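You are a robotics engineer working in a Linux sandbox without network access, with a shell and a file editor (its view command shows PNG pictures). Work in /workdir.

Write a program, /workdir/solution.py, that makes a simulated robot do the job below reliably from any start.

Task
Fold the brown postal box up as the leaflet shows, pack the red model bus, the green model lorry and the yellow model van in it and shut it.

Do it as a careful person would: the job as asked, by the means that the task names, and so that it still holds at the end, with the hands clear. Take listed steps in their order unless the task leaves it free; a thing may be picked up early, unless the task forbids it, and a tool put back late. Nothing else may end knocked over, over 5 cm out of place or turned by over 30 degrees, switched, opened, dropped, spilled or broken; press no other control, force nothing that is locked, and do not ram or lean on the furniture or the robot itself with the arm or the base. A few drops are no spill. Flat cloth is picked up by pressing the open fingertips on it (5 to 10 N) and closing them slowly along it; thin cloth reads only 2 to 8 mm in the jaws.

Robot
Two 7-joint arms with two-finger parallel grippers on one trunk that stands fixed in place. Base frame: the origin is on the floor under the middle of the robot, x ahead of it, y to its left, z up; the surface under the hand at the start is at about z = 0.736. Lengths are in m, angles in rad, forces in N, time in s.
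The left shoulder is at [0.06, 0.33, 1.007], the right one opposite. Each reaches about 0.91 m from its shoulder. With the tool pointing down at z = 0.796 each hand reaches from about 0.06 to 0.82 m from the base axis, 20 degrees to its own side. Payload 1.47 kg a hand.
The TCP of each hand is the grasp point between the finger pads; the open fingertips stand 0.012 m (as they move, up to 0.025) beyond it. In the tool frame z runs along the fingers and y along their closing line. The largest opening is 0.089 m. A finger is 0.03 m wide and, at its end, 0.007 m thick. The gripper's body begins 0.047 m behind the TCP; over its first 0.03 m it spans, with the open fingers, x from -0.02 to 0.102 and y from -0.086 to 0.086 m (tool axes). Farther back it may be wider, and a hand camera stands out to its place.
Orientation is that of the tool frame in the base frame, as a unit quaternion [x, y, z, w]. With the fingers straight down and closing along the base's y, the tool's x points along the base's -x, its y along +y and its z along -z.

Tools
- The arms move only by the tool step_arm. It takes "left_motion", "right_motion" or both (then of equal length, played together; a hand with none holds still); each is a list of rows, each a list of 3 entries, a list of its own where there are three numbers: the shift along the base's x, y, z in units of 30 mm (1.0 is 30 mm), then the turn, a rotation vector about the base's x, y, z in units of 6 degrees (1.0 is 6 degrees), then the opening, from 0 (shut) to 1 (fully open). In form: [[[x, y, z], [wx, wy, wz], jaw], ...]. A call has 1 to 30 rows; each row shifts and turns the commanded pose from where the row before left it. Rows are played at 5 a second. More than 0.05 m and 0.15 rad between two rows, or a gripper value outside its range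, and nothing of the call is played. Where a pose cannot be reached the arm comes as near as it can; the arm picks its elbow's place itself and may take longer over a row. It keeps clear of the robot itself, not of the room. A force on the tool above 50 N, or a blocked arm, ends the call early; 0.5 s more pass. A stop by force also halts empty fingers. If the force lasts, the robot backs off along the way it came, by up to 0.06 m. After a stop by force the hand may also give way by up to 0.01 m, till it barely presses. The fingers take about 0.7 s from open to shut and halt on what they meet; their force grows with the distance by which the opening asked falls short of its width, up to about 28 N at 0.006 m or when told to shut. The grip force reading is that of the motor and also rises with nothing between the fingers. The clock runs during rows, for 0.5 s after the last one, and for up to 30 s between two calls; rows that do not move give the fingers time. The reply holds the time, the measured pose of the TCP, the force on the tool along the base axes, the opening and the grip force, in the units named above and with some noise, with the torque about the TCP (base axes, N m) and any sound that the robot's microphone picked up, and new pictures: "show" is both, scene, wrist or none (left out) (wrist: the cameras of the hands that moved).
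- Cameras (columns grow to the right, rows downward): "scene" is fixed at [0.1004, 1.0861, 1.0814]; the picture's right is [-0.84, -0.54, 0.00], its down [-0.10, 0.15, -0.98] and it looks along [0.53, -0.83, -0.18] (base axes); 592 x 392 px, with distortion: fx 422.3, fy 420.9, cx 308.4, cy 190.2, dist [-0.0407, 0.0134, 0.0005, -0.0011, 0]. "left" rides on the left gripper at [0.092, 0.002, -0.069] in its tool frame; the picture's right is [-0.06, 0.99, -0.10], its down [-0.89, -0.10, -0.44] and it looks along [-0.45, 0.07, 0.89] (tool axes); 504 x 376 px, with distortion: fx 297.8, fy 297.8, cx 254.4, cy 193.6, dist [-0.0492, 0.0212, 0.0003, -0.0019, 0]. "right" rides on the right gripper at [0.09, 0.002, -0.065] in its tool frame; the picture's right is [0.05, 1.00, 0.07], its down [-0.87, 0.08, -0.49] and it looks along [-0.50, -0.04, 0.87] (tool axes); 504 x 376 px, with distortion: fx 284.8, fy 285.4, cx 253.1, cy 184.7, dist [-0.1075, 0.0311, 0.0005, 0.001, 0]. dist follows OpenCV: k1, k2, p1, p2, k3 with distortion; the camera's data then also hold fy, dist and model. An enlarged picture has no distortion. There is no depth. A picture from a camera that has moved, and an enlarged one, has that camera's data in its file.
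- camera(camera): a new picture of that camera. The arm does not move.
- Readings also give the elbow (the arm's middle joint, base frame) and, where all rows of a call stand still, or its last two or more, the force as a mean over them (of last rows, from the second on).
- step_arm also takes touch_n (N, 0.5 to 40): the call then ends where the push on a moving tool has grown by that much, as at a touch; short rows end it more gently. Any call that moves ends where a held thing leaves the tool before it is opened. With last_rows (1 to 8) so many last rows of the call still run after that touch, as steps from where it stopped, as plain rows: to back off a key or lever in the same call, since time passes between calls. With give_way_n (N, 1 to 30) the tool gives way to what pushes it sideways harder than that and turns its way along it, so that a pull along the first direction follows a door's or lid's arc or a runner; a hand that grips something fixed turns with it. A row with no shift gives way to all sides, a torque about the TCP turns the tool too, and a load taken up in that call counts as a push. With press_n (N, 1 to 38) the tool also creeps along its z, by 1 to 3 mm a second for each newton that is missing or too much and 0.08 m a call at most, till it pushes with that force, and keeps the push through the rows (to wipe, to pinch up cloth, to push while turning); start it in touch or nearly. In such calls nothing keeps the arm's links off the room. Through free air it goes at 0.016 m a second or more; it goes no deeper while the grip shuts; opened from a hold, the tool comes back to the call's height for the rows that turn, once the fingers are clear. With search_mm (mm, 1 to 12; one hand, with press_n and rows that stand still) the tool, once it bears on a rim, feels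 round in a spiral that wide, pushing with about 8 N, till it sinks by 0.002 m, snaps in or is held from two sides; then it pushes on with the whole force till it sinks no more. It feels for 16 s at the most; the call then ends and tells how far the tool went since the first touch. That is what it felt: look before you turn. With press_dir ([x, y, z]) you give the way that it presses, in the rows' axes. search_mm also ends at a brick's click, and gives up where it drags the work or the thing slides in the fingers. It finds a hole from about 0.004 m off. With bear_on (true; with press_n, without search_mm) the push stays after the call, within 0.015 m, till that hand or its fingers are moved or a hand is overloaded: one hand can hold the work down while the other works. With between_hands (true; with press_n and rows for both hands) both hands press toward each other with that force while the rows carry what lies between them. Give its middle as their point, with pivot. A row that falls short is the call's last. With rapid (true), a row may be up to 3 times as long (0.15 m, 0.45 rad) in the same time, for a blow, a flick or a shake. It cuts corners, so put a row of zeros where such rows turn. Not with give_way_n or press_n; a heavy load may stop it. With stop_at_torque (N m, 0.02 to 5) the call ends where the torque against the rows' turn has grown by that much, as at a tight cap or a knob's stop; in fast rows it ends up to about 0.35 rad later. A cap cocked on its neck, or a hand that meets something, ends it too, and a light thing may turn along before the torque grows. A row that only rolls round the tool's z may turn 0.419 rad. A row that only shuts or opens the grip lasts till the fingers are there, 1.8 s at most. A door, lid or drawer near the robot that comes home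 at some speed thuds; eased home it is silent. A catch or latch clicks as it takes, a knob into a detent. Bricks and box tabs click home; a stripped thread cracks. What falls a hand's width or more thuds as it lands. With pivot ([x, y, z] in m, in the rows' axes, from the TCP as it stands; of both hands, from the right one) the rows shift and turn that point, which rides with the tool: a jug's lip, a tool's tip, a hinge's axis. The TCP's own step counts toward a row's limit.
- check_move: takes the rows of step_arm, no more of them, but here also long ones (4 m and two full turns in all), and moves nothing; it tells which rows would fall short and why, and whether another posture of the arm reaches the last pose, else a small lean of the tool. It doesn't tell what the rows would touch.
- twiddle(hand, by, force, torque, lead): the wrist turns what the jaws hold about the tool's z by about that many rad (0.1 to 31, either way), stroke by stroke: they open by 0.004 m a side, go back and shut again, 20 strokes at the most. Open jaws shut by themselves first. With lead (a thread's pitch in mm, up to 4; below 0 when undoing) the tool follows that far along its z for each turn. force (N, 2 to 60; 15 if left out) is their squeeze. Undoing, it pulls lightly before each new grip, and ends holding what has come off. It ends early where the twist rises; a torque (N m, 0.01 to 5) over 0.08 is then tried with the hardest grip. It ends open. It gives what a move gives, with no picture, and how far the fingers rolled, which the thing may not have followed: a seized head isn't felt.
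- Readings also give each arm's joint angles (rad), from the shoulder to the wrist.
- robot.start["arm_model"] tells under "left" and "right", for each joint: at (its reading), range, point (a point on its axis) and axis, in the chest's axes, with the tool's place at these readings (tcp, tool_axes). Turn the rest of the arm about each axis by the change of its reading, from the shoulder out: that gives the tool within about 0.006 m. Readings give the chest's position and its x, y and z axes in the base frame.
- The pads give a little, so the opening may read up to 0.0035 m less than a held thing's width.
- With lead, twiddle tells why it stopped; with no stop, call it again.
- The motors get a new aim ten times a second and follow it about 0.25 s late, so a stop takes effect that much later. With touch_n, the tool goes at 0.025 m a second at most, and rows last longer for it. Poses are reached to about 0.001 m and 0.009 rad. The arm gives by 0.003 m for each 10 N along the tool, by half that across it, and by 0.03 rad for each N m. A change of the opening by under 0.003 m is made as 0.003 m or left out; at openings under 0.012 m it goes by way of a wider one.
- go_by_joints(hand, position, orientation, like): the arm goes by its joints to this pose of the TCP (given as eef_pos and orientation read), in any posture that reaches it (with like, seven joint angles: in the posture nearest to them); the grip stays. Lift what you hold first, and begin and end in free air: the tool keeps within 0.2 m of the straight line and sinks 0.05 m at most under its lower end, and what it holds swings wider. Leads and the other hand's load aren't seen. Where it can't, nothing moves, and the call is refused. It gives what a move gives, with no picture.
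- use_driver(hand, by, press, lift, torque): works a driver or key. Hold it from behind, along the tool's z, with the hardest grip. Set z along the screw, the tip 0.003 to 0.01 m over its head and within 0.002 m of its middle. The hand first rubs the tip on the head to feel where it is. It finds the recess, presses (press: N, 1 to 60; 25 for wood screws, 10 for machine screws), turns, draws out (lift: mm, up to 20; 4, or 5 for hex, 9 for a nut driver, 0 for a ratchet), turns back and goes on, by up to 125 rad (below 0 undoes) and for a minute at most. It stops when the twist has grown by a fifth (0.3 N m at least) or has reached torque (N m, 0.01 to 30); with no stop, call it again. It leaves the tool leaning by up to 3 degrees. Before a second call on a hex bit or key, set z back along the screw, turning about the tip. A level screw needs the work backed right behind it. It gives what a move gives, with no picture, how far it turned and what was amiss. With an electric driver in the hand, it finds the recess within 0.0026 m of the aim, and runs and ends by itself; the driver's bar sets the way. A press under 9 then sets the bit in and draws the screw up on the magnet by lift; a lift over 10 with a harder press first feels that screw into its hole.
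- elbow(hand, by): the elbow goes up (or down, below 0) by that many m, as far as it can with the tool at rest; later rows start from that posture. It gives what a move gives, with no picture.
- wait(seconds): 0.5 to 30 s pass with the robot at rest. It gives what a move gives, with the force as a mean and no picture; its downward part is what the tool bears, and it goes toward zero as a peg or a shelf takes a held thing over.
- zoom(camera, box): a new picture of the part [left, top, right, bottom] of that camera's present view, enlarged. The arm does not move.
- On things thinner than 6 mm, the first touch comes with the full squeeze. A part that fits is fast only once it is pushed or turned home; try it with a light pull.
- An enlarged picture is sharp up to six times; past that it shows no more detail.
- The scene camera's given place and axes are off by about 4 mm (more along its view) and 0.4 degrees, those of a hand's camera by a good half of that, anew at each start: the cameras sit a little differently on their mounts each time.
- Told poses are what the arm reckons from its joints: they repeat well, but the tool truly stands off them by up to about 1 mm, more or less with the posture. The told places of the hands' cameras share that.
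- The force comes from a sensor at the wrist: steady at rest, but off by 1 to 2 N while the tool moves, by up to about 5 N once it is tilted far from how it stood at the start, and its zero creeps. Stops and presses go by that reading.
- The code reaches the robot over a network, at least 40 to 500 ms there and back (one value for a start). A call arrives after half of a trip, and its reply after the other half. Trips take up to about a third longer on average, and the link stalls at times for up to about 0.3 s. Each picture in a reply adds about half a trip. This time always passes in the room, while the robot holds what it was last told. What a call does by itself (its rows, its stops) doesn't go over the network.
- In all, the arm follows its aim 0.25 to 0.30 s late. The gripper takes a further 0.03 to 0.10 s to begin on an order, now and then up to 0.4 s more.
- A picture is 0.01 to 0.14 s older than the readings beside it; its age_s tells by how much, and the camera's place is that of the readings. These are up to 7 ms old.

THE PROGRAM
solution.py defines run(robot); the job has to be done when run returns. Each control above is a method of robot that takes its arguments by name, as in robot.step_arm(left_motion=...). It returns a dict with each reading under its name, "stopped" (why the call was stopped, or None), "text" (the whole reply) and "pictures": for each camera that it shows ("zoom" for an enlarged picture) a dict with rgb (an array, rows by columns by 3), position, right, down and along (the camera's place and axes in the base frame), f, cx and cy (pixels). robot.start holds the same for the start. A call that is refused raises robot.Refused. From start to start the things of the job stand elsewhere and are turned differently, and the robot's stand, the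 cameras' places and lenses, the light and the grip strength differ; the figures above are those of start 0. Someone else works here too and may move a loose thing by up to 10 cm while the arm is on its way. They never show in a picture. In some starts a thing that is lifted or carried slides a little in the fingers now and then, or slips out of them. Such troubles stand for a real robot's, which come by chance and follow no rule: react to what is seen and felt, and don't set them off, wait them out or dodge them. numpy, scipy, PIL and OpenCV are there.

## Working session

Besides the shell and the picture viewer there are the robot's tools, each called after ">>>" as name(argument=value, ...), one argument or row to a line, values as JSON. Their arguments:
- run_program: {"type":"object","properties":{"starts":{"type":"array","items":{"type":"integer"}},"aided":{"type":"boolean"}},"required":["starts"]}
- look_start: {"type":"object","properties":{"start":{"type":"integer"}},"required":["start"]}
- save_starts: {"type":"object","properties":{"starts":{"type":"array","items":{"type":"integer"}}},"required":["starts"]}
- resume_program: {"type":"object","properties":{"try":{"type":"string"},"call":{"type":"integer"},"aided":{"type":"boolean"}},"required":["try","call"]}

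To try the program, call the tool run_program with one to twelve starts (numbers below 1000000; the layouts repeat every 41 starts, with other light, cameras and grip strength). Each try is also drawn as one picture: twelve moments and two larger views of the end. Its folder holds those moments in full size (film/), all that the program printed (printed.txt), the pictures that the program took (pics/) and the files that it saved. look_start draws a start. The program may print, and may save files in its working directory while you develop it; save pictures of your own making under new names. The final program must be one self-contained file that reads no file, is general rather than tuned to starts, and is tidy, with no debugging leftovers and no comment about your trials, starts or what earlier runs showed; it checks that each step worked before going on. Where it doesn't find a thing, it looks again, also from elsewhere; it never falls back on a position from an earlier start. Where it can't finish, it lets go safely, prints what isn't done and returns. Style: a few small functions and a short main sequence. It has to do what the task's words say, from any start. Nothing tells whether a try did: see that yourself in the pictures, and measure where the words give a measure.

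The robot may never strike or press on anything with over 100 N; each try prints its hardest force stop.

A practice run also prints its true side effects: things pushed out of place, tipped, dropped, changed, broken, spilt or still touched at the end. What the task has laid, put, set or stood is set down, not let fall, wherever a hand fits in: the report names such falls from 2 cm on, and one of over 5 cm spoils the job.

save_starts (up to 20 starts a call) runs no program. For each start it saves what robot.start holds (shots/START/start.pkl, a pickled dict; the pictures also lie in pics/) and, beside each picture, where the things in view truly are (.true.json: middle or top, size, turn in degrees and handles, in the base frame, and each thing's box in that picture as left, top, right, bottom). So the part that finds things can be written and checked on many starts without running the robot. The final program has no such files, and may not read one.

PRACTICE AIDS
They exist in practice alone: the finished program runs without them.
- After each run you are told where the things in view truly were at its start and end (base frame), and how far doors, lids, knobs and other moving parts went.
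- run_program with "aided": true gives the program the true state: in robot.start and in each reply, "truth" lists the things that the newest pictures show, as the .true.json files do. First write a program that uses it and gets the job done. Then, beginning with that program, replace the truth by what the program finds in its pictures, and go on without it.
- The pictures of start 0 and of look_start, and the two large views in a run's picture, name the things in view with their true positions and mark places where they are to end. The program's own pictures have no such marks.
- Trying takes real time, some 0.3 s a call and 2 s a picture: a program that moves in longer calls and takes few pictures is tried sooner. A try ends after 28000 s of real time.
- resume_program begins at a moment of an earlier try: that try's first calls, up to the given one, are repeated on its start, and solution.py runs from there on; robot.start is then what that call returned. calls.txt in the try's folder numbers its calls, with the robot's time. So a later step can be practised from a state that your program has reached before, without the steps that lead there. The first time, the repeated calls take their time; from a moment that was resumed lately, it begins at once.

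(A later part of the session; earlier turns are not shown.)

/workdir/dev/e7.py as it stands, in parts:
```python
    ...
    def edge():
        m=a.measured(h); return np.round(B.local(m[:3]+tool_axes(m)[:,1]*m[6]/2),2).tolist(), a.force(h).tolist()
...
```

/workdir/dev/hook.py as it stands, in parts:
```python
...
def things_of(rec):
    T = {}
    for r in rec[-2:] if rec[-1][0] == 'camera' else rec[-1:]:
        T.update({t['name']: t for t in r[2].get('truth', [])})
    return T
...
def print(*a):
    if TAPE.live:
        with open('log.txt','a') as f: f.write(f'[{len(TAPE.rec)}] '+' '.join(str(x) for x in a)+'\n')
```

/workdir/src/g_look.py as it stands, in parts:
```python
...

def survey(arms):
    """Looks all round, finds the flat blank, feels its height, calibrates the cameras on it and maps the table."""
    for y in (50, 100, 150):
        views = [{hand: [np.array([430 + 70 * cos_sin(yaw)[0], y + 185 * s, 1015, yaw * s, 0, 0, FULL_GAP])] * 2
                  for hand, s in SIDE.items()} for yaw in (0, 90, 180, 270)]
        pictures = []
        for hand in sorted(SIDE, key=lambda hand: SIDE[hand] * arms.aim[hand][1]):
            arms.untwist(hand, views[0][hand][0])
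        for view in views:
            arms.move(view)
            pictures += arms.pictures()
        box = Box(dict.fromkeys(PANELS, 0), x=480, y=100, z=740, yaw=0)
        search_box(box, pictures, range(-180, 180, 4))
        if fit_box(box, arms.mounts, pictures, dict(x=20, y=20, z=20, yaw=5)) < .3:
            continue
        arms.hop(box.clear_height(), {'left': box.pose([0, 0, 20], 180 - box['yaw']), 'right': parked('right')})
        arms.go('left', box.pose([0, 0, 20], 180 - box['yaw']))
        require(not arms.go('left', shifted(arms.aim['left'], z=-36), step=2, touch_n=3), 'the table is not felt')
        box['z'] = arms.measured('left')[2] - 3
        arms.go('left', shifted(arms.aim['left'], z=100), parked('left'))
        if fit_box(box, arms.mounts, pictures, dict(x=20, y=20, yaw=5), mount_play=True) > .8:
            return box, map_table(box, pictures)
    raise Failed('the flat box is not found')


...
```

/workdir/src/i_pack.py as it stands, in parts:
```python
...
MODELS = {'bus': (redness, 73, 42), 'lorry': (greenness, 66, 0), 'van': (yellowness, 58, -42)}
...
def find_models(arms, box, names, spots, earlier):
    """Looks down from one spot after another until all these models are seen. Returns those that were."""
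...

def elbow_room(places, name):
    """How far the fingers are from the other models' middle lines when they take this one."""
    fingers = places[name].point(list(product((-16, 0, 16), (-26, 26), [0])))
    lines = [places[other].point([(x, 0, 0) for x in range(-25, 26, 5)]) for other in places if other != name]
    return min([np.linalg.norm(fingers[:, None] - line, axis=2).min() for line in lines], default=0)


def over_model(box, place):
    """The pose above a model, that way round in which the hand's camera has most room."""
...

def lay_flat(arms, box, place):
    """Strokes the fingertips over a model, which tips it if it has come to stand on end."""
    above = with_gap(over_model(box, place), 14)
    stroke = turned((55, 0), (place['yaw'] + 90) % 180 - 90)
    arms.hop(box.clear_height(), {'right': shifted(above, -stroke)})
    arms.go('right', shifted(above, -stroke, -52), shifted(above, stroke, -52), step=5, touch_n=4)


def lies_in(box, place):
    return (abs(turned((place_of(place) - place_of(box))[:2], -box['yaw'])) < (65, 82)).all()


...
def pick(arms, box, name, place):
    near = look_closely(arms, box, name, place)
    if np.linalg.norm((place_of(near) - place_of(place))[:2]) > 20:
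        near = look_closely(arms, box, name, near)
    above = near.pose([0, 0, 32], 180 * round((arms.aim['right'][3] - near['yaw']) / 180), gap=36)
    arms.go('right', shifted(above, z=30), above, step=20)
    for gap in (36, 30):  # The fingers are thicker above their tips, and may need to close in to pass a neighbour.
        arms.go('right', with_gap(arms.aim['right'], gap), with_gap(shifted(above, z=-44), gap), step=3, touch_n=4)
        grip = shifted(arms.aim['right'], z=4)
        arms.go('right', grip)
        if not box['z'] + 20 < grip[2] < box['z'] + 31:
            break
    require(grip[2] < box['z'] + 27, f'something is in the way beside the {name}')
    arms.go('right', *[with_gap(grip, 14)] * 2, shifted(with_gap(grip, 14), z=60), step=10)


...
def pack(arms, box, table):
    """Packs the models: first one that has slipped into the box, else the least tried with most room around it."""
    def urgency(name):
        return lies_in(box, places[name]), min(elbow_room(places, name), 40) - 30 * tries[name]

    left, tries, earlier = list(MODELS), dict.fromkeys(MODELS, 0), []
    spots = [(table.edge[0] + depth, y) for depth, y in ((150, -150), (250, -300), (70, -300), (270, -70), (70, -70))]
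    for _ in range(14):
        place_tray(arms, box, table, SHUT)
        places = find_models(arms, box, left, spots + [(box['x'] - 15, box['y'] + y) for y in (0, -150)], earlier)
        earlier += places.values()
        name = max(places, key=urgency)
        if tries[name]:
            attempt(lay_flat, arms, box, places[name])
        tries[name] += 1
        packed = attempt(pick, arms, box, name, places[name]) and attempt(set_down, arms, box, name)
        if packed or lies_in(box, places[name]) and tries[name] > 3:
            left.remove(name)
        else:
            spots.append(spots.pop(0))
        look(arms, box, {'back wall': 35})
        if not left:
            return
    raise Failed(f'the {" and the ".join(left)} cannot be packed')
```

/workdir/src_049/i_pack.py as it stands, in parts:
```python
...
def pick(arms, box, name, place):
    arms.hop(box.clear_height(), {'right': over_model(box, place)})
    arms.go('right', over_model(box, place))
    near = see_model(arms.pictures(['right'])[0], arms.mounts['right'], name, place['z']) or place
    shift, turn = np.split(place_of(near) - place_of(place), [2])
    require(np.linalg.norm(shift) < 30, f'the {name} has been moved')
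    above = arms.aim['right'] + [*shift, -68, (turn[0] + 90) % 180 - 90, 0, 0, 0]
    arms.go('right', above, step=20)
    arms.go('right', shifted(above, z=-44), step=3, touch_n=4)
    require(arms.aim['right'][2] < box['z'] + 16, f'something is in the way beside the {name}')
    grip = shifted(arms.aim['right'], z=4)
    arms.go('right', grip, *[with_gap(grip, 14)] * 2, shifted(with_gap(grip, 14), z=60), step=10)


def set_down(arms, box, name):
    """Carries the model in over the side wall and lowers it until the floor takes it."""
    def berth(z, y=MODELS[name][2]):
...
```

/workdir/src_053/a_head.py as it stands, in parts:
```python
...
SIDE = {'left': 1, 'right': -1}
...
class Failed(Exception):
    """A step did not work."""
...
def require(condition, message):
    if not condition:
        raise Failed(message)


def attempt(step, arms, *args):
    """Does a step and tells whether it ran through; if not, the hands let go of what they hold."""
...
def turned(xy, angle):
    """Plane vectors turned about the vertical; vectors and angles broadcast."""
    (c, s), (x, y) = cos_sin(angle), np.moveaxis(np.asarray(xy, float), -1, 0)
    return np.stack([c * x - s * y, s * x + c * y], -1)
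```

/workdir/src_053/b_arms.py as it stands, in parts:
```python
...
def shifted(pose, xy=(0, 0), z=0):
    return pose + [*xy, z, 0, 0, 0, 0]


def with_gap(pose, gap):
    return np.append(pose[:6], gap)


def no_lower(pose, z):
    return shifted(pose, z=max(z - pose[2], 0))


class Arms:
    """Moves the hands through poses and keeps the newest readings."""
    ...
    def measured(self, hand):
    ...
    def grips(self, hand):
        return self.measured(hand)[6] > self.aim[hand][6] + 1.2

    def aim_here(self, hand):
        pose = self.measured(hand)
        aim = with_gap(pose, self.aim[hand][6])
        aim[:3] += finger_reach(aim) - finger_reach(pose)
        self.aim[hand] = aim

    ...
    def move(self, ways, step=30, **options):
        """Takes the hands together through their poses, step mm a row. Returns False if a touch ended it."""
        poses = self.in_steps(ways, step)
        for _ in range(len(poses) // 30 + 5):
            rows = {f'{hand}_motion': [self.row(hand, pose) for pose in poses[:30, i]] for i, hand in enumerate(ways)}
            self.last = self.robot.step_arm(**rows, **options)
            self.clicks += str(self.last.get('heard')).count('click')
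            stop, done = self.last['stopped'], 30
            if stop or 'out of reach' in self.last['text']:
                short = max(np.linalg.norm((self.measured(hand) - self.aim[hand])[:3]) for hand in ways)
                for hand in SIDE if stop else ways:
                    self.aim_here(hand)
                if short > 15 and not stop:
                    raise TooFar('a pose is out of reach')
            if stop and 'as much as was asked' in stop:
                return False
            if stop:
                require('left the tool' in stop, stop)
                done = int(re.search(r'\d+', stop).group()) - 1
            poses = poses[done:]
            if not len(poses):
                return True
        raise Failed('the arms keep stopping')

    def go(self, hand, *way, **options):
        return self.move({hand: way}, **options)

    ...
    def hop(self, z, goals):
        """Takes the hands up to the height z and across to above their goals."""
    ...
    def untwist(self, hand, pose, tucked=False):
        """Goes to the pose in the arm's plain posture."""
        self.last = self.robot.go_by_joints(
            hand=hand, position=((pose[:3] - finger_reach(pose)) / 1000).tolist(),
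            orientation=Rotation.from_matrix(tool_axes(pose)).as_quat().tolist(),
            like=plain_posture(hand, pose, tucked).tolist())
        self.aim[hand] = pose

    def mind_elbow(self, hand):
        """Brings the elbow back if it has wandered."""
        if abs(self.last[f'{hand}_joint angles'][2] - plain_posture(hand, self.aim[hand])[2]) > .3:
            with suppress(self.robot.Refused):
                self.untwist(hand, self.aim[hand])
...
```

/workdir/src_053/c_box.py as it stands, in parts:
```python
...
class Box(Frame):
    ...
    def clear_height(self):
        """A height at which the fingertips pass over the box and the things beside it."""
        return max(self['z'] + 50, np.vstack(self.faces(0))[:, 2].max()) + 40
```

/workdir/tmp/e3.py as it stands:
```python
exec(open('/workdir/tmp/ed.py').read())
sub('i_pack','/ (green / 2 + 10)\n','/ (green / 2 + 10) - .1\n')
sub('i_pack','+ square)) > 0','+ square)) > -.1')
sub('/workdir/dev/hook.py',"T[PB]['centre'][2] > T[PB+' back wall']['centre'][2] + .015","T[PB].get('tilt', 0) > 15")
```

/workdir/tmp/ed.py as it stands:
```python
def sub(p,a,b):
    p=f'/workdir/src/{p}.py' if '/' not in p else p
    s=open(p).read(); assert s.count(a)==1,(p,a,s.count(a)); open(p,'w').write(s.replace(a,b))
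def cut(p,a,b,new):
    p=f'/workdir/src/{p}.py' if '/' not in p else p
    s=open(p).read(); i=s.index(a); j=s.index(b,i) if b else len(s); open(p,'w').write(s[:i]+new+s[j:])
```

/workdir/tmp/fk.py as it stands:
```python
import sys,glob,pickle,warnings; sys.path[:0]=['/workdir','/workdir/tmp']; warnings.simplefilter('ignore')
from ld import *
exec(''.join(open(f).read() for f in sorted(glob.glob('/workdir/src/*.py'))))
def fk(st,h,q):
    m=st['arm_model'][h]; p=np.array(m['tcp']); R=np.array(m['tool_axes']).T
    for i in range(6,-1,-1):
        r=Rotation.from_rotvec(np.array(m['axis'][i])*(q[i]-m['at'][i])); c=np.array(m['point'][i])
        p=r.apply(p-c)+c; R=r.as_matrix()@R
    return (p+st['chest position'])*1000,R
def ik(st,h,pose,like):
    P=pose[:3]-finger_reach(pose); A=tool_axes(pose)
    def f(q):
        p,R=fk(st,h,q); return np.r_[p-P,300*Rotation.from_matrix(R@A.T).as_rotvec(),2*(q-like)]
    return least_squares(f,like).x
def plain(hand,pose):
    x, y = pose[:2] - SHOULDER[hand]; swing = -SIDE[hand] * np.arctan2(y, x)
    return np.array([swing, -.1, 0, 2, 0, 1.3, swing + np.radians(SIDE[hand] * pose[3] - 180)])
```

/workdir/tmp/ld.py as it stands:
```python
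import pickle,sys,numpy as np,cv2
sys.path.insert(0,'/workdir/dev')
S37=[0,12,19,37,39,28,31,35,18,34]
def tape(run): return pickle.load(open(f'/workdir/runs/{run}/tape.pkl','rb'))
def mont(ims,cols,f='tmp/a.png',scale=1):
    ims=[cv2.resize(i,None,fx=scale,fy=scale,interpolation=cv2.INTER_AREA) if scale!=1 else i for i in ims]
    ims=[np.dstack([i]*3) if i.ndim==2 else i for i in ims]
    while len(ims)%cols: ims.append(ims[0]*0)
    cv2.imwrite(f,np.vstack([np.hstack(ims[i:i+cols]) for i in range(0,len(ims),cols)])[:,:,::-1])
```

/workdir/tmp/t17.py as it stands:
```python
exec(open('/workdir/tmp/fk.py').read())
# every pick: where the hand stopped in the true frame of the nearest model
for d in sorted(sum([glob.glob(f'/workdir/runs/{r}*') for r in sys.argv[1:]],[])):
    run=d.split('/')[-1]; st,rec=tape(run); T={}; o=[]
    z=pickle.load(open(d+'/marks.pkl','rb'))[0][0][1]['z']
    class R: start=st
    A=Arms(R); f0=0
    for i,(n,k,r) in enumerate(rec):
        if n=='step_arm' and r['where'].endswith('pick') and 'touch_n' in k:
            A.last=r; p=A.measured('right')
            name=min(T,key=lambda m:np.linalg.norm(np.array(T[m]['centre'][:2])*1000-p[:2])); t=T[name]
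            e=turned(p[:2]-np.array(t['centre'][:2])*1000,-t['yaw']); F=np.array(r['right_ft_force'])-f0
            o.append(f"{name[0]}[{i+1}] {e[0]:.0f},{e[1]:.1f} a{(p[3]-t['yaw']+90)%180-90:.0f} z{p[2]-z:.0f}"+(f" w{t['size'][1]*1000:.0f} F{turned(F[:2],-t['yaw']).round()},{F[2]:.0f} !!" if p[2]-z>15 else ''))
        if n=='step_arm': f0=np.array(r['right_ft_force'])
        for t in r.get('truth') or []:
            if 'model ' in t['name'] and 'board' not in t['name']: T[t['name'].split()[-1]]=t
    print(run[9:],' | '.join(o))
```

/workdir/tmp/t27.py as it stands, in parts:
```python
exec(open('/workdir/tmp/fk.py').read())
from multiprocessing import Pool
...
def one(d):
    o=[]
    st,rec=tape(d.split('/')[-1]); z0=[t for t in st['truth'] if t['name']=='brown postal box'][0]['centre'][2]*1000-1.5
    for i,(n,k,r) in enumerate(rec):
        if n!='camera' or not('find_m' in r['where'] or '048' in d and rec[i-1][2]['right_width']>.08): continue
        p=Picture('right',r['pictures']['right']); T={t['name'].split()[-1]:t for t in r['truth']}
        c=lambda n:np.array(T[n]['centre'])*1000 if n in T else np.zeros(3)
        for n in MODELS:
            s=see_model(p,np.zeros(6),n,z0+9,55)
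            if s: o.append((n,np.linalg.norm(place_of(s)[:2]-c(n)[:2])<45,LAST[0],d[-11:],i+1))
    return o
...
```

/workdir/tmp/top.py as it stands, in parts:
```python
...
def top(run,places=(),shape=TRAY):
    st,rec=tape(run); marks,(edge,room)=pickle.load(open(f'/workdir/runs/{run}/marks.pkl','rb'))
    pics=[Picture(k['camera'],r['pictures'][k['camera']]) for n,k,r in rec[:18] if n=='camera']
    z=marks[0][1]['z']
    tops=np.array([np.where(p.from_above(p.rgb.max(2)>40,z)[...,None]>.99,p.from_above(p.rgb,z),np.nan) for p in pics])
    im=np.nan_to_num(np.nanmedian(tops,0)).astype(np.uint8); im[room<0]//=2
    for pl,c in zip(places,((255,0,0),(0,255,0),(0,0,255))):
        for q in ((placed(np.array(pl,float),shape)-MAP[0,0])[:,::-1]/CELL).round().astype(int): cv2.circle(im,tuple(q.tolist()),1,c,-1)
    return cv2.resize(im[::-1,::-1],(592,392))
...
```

```bash
cd /workdir && cat > tmp/t28.py <<'E'
exec(open('/workdir/tmp/fk.py').read())
# top views of picks: true footprints and fingers
ims=[]
for run in sys.argv[1:]:
    run=run.replace('_','_start'); st,rec=tape(run); T={}
    z=pickle.load(open(f'/workdir/runs/{run}/marks.pkl','rb'))[0][0][1]['z']
    class R: start=st
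    A=Arms(R)
    for i,(n,k,r) in enumerate(rec):
        if n=='step_arm' and r['where'].endswith('pick') and 'touch_n' in k and r['right_width']>.033:
            A.last=r; p=A.measured('right'); im=np.full((240,240,3),255,np.uint8)
            def rect(c,a,b,yaw,col):
                q=(np.array(c)-p[:2]+turned(np.array([(a,b),(-a,b),(-a,-b),(a,-b)])/2,yaw))*-1.2+120; cv2.fillPoly(im,[(q[:,::-1]*8).astype(np.int32)],col,cv2.LINE_AA,3)
            for m,t in T.items(): rect(np.array(t['centre'][:2])*1000,t['size'][0]*1000,t['size'][1]*1000,t['yaw'],dict(bus=(220,0,0),lorry=(0,160,0),van=(220,200,0))[m])
            for s in (1,-1): rect(p[:2]+turned((0,s*(p[6]/2+3.5)),p[3]),30,7,p[3],(0,0,0))
            cv2.putText(im,f'{run[9:]} {i+1} z{p[2]-z:.0f}',(4,14),0,.5,(0,0,255),1); im[-1]=im[:,-1]=0; ims.append(im)
        for t in r.get('truth') or []:
            if 'model ' in t['name'] and 'board' not in t['name']: T[t['name'].split()[-1]]=t
mont(ims,6)
E
python3 tmp/t28.py 056_152 056_104 056_123
```

```text
(no output)
```

View /workdir/tmp/a.png

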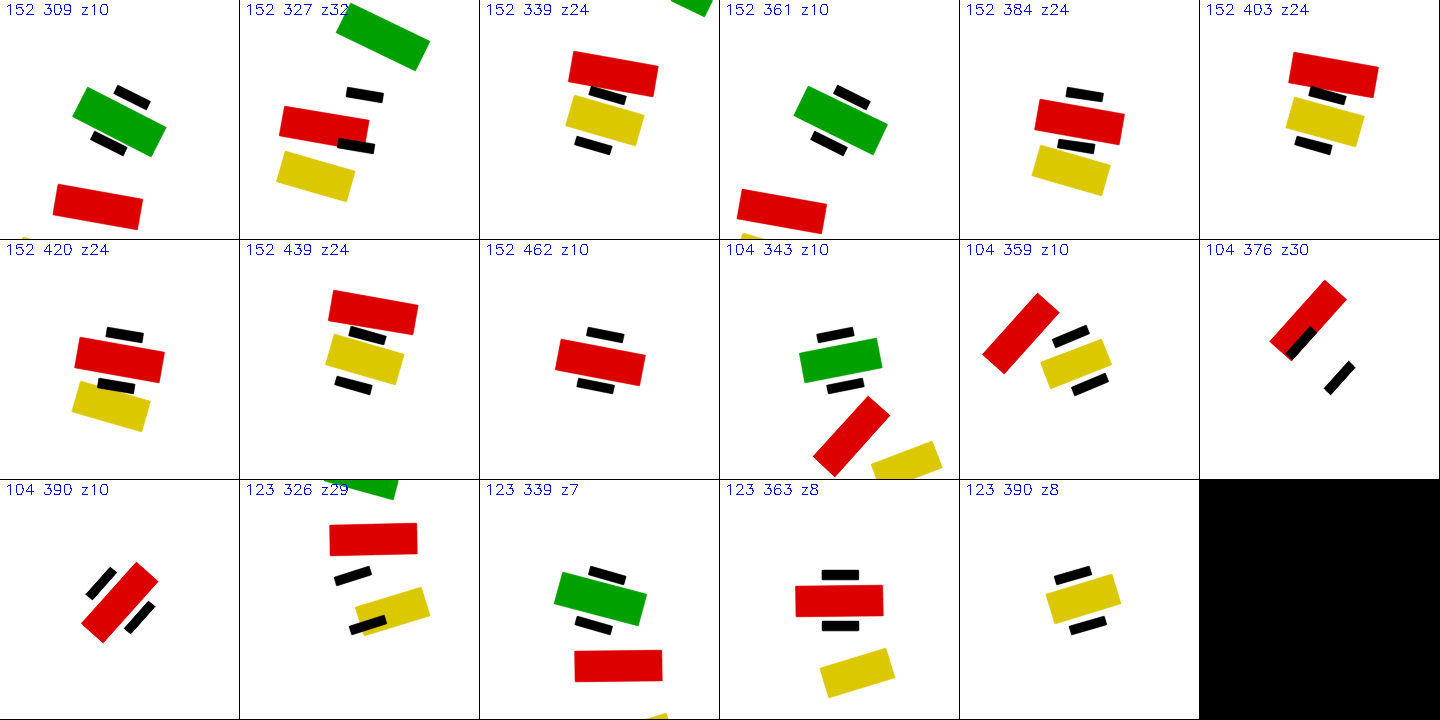

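```bash
cd /workdir && python3 - <<'E'
exec(open('/workdir/tmp/fk.py').read())
for r,m,a,b in (('056_start152','bus',323,327),('056_start104','bus',372,376),('056_start123','van',322,326)):
    st,rec=tape(r)
    print(r[9:],m,' | '.join(f"{c} {rec[c-1][0][:4]} z{rec[c-1][2].get('right_eef_pos',[0]*3)[2]} {[t['centre'][:2] for t in rec[c-1][2].get('truth') or [] if t['name'].endswith(m)]}" for c in range(a,b+1)))
E
cat > tmp/e4.py <<'E'
exec(open('/workdir/tmp/ed.py').read())
cut('i_pack','    for gap in (36, 30):',"    require(grip[2]",'''    arms.go('right', shifted(above, z=-44), step=3, touch_n=4)
    if 16 < arms.aim['right'][2] - box['z'] < 27:
        # The fingers are thicker above their tips and have met a neighbour, so the tips shove it aside.
        arms.go('right', *(with_gap(shifted(arms.aim['right'], z=2), gap) for gap in (36, 54, 54, 31)), step=3)
        arms.go('right', with_gap(shifted(above, z=-44), 31), step=3, touch_n=4)
    grip = shifted(arms.aim['right'], z=4)
    arms.go('right', grip)
''')
cut('i_pack','def lay_flat','def lies_in','''def stroke(arms, box, place, z, end):
    """Runs the fingertips along a model's line at the height z, to that far past its middle."""
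    above, along = with_gap(over_model(box, place), 12), turned((1, 0), (place['yaw'] + 90) % 180 - 90)
    arms.hop(box.clear_height(), {'right': shifted(above, -58 * along)})
    arms.go('right', *(shifted(above, x * along, z - 100) for x in (-58, end)), step=5, touch_n=4)


def tip_over(arms, box, place):
    """Lays a model flat that has come to stand on end."""
    stroke(arms, box, place, 48, 55)


def push_clear(arms, box, place):
    """Pushes a model out from beside a neighbour."""
    stroke(arms, box, place, 12, -10)


''')
sub('i_pack',"attempt(lay_flat, arms, box, places[name])","attempt(tip_over if tries[name] % 2 else push_clear, arms, box, places[name])")
sub('b_arms','''        self.aim[hand] = pose

    def mind_elbow''','''        self.aim[hand] = pose
        if self.last['stopped']:
            self.aim_here(hand)
            raise Failed(self.last['stopped'])

    def mind_elbow''')
sub('g_look','''def survey(arms):''','''def draw_in(arms, hand, view):
    """Brings a hand to its first view. From far out it keeps high and near the robot, clear of the furniture."""
    (x, y), high = arms.aim[hand][:2], no_lower(arms.aim[hand], 1040)
    if SIDE[hand] * (y - view[1]) > 130:
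        with suppress(TooFar):
            arms.go(hand, high, shifted(high, (320 - x, 0)), shifted(high, (320 - x, view[1] - y)))
    arms.untwist(hand, view)


def survey(arms):''')
sub('g_look',"arms.untwist(hand, views[0][hand][0])","draw_in(arms, hand, views[0][hand][0])")
E
grep -c "def draw_in" src/g_look.py; python3 tmp/e4.py && ./mk2 0 056_start152 338 && echo built
```

```text
152 bus 323 step z0.9397 [[0.379, -0.11]] | 324 step z0.865 [[0.379, -0.11]] | 325 came z0 [[0.379, -0.11]] | 326 step z0.7968 [[0.373, -0.08]] | 327 step z0.7875 [[0.373, -0.08]]
104 bus 372 step z0.9598 [[0.39, -0.12]] | 373 step z0.8819 [[0.39, -0.12]] | 374 came z0 [[0.39, -0.12]] | 375 step z0.8137 [[0.426, -0.11]] | 376 step z0.8034 [[0.426, -0.11]]
123 van 322 step z0.945 [[0.455, -0.15]] | 323 step z0.8701 [[0.455, -0.15]] | 324 came z0 [[0.455, -0.15]] | 325 step z0.8013 [[0.445, -0.18]] | 326 step z0.7901 [[0.445, -0.18]]
0
built
```

```bash
cd /workdir && cat > tmp/e5.py <<'E'
exec(open('/workdir/tmp/ed.py').read())
sub('i_pack',"            attempt(tip_over if tries[name] % 2 else push_clear, arms, box, places[name])","""            crowded = tries[name] % 2 and elbow_room(places, name) < 15
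            attempt(push_clear if crowded else tip_over, arms, box, places[name])""")
sub('i_pack',"for line in lines], default=0)","for line in lines] + [40])")
sub('i_pack',"min(elbow_room(places, name), 40)","elbow_room(places, name)")
E
python3 tmp/e5.py && ./mk2 0 056_start152 338 && echo built
```

```text
built
```

>>> resume_program(
  try="056_start152",
  call=338,
  aided=true,
)

```text
start 152: the program ran to its end; ended at 759 s after 0 calls; force stops 0; side effects: the hand isn't clear of model bus; picture: runs/058_start152/film.png
truly, at the start (base frame, m): brown postal box middle [0.437, 0.216, 0.733], turned -89.0 degrees; red model bus middle [0.379, -0.11, 0.752], turned -100.0 degrees; brown postal box inside top [0.439, 0.216, 0.734], turned -89.0 degrees; green model lorry middle [0.45, -0.128, 0.752], turned 63.0 degrees; yellow model van middle [0.333, -0.073, 0.752], turned -106.0 degrees; light tent light switch middle [0.432, -0.366, 0.835], turned to -10.0 degrees (shut -10.0, open 10.0); model board middle [0.38, -0.091, 0.736], turned -119.0 degrees; brown postal box right side middle [0.439, 0.104, 0.733], turned to -0.0 degrees (shut 90.0, open 0.0); brown postal box front wall middle [0.34, 0.214, 0.733], turned to -0.0 degrees (shut 90.0, open 0.0); brown postal box right front ear middle [0.341, 0.102, 0.733], turned to -0.0 degrees (shut 90.0, open 0.0); brown postal box back wall middle [0.534, 0.218, 0.733], turned to -0.0 degrees (shut 90.0, open 0.0); brown postal box right back ear middle [0.536, 0.106, 0.733], turned to 0.0 degrees (shut 90.0, open 0.0); brown postal box wall top middle [0.311, 0.214, 0.733], turned to -0.0 degrees (shut 90.0, open 0.0); brown postal box inner wall middle [0.282, 0.213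, 0.733], turned to -0.0 degrees (shut 90.0, open 0.0); brown postal box left side middle [0.435, 0.328, 0.733], turned to -0.0 degrees (shut 90.0, open 0.0); brown postal box left front ear middle [0.337, 0.326, 0.733], turned to -0.0 degrees (shut 90.0, open 0.0)
truly, at the end (base frame, m): brown postal box middle [0.433, 0.155, 0.733], turned -90.0 degrees; red model bus middle [0.373, -0.08, 0.752], turned -100.0 degrees; brown postal box inside top [0.434, 0.155, 0.734], turned -90.0 degrees; green model lorry middle [0.449, -0.129, 0.752], turned 64.0 degrees; yellow model van middle [0.334, -0.073, 0.752], turned -106.0 degrees; model board middle [0.38, -0.091, 0.736], turned -119.0 degrees; brown postal box right side middle [0.433, 0.068, 0.758], turned to 89.0 degrees (shut 90.0, open 0.0); brown postal box right front ear middle [0.364, 0.097, 0.759], turned to 89.6 degrees (shut 90.0, open 0.0); brown postal box wall top middle [0.364, 0.155, 0.784], turned to 86.8 degrees (shut 90.0, open 0.0); brown postal box front wall middle [0.361, 0.155, 0.758], turned to 89.4 degrees (shut 90.0, open 0.0); brown postal box inner wall middle [0.368, 0.155, 0.759], turned to 92.4 degrees (shut 90.0, open 0.0); brown postal box right back ear middle [0.504, 0.096, 0.759], turned to 83.8 degrees (shut 90.0, open 0.0); brown postal box left front ear middle [0.364, 0.213, 0.759], turned to 89.6 degrees (shut 90.0, open 0.0); brown postal box back wall middle [0.526, 0.155, 0.746], turned to 32.1 degrees (shut 90.0, open 0.0); brown postal box right lid wing middle [0.597, 0.075, 0.813], turned to 96.7 degrees (shut 90.0, open 0.0); brown postal box left side middle [0.433, 0.242, 0.758], turned to 89.4 degrees (shut 90.0, open 0.0)
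truly, parts that move: light tent light switch turns from -10 (shut) to 10 (open) degrees: -10 at the start, -10 to -10 on the way, -10 at the end; brown postal box right side turns from 90 (shut) to 0 (open) degrees: -0 at the start, -0 to 151.5 on the way, 89 at the end; brown postal box front wall turns from 90 (shut) to 0 (open) degrees: -0 at the start, -0 to 90.6 on the way, 89.4 at the end; brown postal box right front ear turns from 90 (shut) to 0 (open) degrees: -0 at the start, -46.7 to 157.8 on the way, 89.6 at the end; brown postal box back wall turns from 90 (shut) to 0 (open) degrees: -0 at the start, -0.1 to 81.4 on the way, 32.1 at the end; brown postal box right back ear turns from 90 (shut) to 0 (open) degrees: 0 at the start, -46.7 to 159.5 on the way, 83.8 at the end; brown postal box wall top turns from 90 (shut) to 0 (open) degrees: -0 at the start, -0.6 to 88.1 on the way, 86.8 at the end; brown postal box inner wall turns from 90 (shut) to 0 (open) degrees: -0 at the start, -0 to 139.6 on the way, 92.4 at the end
```

```bash
cd /workdir && tail -22 runs/058_start152/log.txt | cut -c1-200
```

```text
    ~~~~^^^^^^^^^^^^^^^^^^
  File "solution.py", line 1047, in pack
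    packed = attempt(pick, arms, box, name, places[name]) and attempt(set_down, arms, box, name)
             ~~~~~~~^^^^^^^^^^^^^^^^^^^^^^^^^^^^^^^^^^^^^
  File "solution.py", line 40, in attempt
    step(arms, *args)
    ~~~~^^^^^^^^^^^^^
  File "solution.py", line 1006, in pick
    arms.go('right', shifted(above, z=-44), step=3, touch_n=4)
    ~~~~~~~^^^^^^^^^^^^^^^^^^^^^^^^^^^^^^^^^^^^^^^^^^^^^^^^^^^
  File "solution.py", line 169, in go
    return self.move({hand: way}, **options)
           ~~~~~~~~~^^^^^^^^^^^^^^^^^^^^^^^^
  File "solution.py", line 149, in move
    self.last = self.robot.step_arm(**rows, **options)
                ~~~~~~~~~~~~~~~~~~~^^^^^^^^^^^^^^^^^^^
  File "solution.py", line 1256, in call
    assert a.shape == c.shape and abs(a - c).max() < .02, ('tape differs at call', len(s.rec) + 1)
           ^^^^^^^^^^^^^^^^^^^^^^^^^^^^^^^^^^^^^^^^^^^^^
AssertionError: ('tape differs at call', 309)

[308] end 696.9 {'LS': 89, 'RS': 89, 'RFE': 90, 'RBE': 84, 'FW': 89, 'WT': 87, 'IW': 92, 'BW': 32, 'LID': 0, 'RW': 97, 'FLR': 0, 'x': 433, 'y': 155, 'yaw': 0, 'z': 732}
```

```bash
cd /workdir && python3 - <<'E'
exec(open('/workdir/tmp/ed.py').read())
sub('/workdir/dev/hook.py',"a.shape == c.shape and abs(a - c).max() < .02","abs(a[:, :6].sum(0) - c[:, :6].sum(0)).max() < .03")
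E
./mk2 0 056_start152 338 && echo built
```

```text
built
```

>>> resume_program(
  try="056_start152",
  call=338,
  aided=true,
)

```text
start 152: the program ran to its end; ended at 974 s after 73 calls; force stops 0; side effects: none; picture: runs/059_start152/film.png
truly, at the start (base frame, m): brown postal box middle [0.437, 0.216, 0.733], turned -89.0 degrees; red model bus middle [0.379, -0.11, 0.752], turned -100.0 degrees; brown postal box inside top [0.439, 0.216, 0.734], turned -89.0 degrees; green model lorry middle [0.45, -0.128, 0.752], turned 63.0 degrees; yellow model van middle [0.333, -0.073, 0.752], turned -106.0 degrees; light tent light switch middle [0.432, -0.366, 0.835], turned to -10.0 degrees (shut -10.0, open 10.0); model board middle [0.38, -0.091, 0.736], turned -119.0 degrees; brown postal box right side middle [0.439, 0.104, 0.733], turned to -0.0 degrees (shut 90.0, open 0.0); brown postal box front wall middle [0.34, 0.214, 0.733], turned to -0.0 degrees (shut 90.0, open 0.0); brown postal box right front ear middle [0.341, 0.102, 0.733], turned to -0.0 degrees (shut 90.0, open 0.0); brown postal box back wall middle [0.534, 0.218, 0.733], turned to -0.0 degrees (shut 90.0, open 0.0); brown postal box right back ear middle [0.536, 0.106, 0.733], turned to 0.0 degrees (shut 90.0, open 0.0); brown postal box wall top middle [0.311, 0.214, 0.733], turned to -0.0 degrees (shut 90.0, open 0.0); brown postal box inner wall middle [0.282, 0.213, 0.733], turned to -0.0 degrees (shut 90.0, open 0.0); brown postal box left side middle [0.435, 0.328, 0.733], turned to -0.0 degrees (shut 90.0, open 0.0); brown postal box left front ear middle [0.337, 0.326, 0.733], turned to -0.0 degrees (shut 90.0, open 0.0)
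truly, at the end (base frame, m): brown postal box left lid wing middle [0.43, 0.233, 0.762], turned to 97.8 degrees (shut 90.0, open 0.0); brown postal box right lid wing middle [0.43, 0.074, 0.762], turned to 96.6 degrees (shut 90.0, open 0.0); brown postal box left side middle [0.428, 0.24, 0.758], turned to 89.5 degrees (shut 90.0, open 0.0); brown postal box right side middle [0.427, 0.067, 0.758], turned to 89.5 degrees (shut 90.0, open 0.0); brown postal box lid middle [0.432, 0.154, 0.781], turned to 92.5 degrees (shut 90.0, open 0.0); brown postal box back wall middle [0.499, 0.153, 0.758], turned to 90.0 degrees (shut 90.0, open 0.0); brown postal box wall top middle [0.359, 0.154, 0.784], turned to 86.7 degrees (shut 90.0, open 0.0); brown postal box inner wall middle [0.363, 0.154, 0.759], turned to 92.5 degrees (shut 90.0, open 0.0); brown postal box lid flap middle [0.366, 0.154, 0.757], turned to 87.7 degrees (shut 90.0, open 0.0); brown postal box front wall middle [0.355, 0.154, 0.758], turned to 89.4 degrees (shut 90.0, open 0.0); model board middle [0.38, -0.091, 0.736], turned -119.0 degrees; postal box leaflet middle [0.7, 0.61, 0.864], turned -83.0 degrees
truly, parts that move: light tent light switch turns from -10 (shut) to 10 (open) degrees: -10 at the start, -10 to -10 on the way, -10 at the end; brown postal box right side turns from 90 (shut) to 0 (open) degrees: -0 at the start, -0 to 89.5 on the way, 89.5 at the end; brown postal box front wall turns from 90 (shut) to 0 (open) degrees: -0 at the start, -0 to 90.5 on the way, 89.4 at the end; brown postal box right front ear turns from 90 (shut) to 0 (open) degrees: -0 at the start, -0 to 90.9 on the way, 89.6 at the end; brown postal box back wall turns from 90 (shut) to 0 (open) degrees: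 -0 at the start, -0 to 90.5 on the way, 90 at the end; brown postal box right back ear turns from 90 (shut) to 0 (open) degrees: 0 at the start, 0 to 90 on the way, 89.6 at the end; brown postal box wall top turns from 90 (shut) to 0 (open) degrees: -0 at the start, -0 to 86.8 on the way, 86.7 at the end; brown postal box inner wall turns from 90 (shut) to 0 (open) degrees: -0 at the start, -0 to 92.5 on the way, 92.5 at the end
```

```bash
cd /workdir && ./sm 059; python3 tmp/t17.py 059; cat > dev/begin.py <<'E'


# ===== development only: survey, then push each model along its length
def fold_box(arms, box, table):
    spots = [(table.edge[0] + depth, y) for depth, y in ((150, -150), (250, -300), (70, -300), (270, -70), (70, -70))]
    where = lambda: {k.split()[-1]: (np.round(np.array(t['centre']) * 1000).tolist(), t['yaw'], t['tilt']) for k, t in things_of(TAPE.rec).items() if k.split()[-1] in MODELS}
    places = find_models(arms, box, list(MODELS), spots, [])
    name = min(places, key=lambda n: elbow_room(places, n))
    print('before', name, where().get(name), {n: round(elbow_room(places, n)) for n in places})
    attempt(push_clear, arms, box, places[name])
    ok = attempt(look_closely, arms, box, name, places[name])
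    print('after', where().get(name))
    ok = attempt(pick, arms, box, name, places[name])
    print('picked', ok, arms.grips('right'))
    raise Failed('test over')
E
X=dev/begin.py ./mk2 0 && echo built
```

```text
== 152 v:-1,-42,14,0 b:0,42,13,0 l:1,0,13,0 LID92 FL88 [411] end 973.9 
Mon Jan  4 21:39:09 2027
152 l[309] -0,-1.3 a0 z10 | b[327] 29,11.6 a0 z32 w25 F[0. 1.],1 !! | v[339] -4,-1.0 a-0 z24 w26 F[1. 0.],0 !! | v[341] -4,-0.9 a0 z10 | b[362] 1,-0.1 a-0 z10 | l[381] 0,-0.5 a-0 z9
built
```

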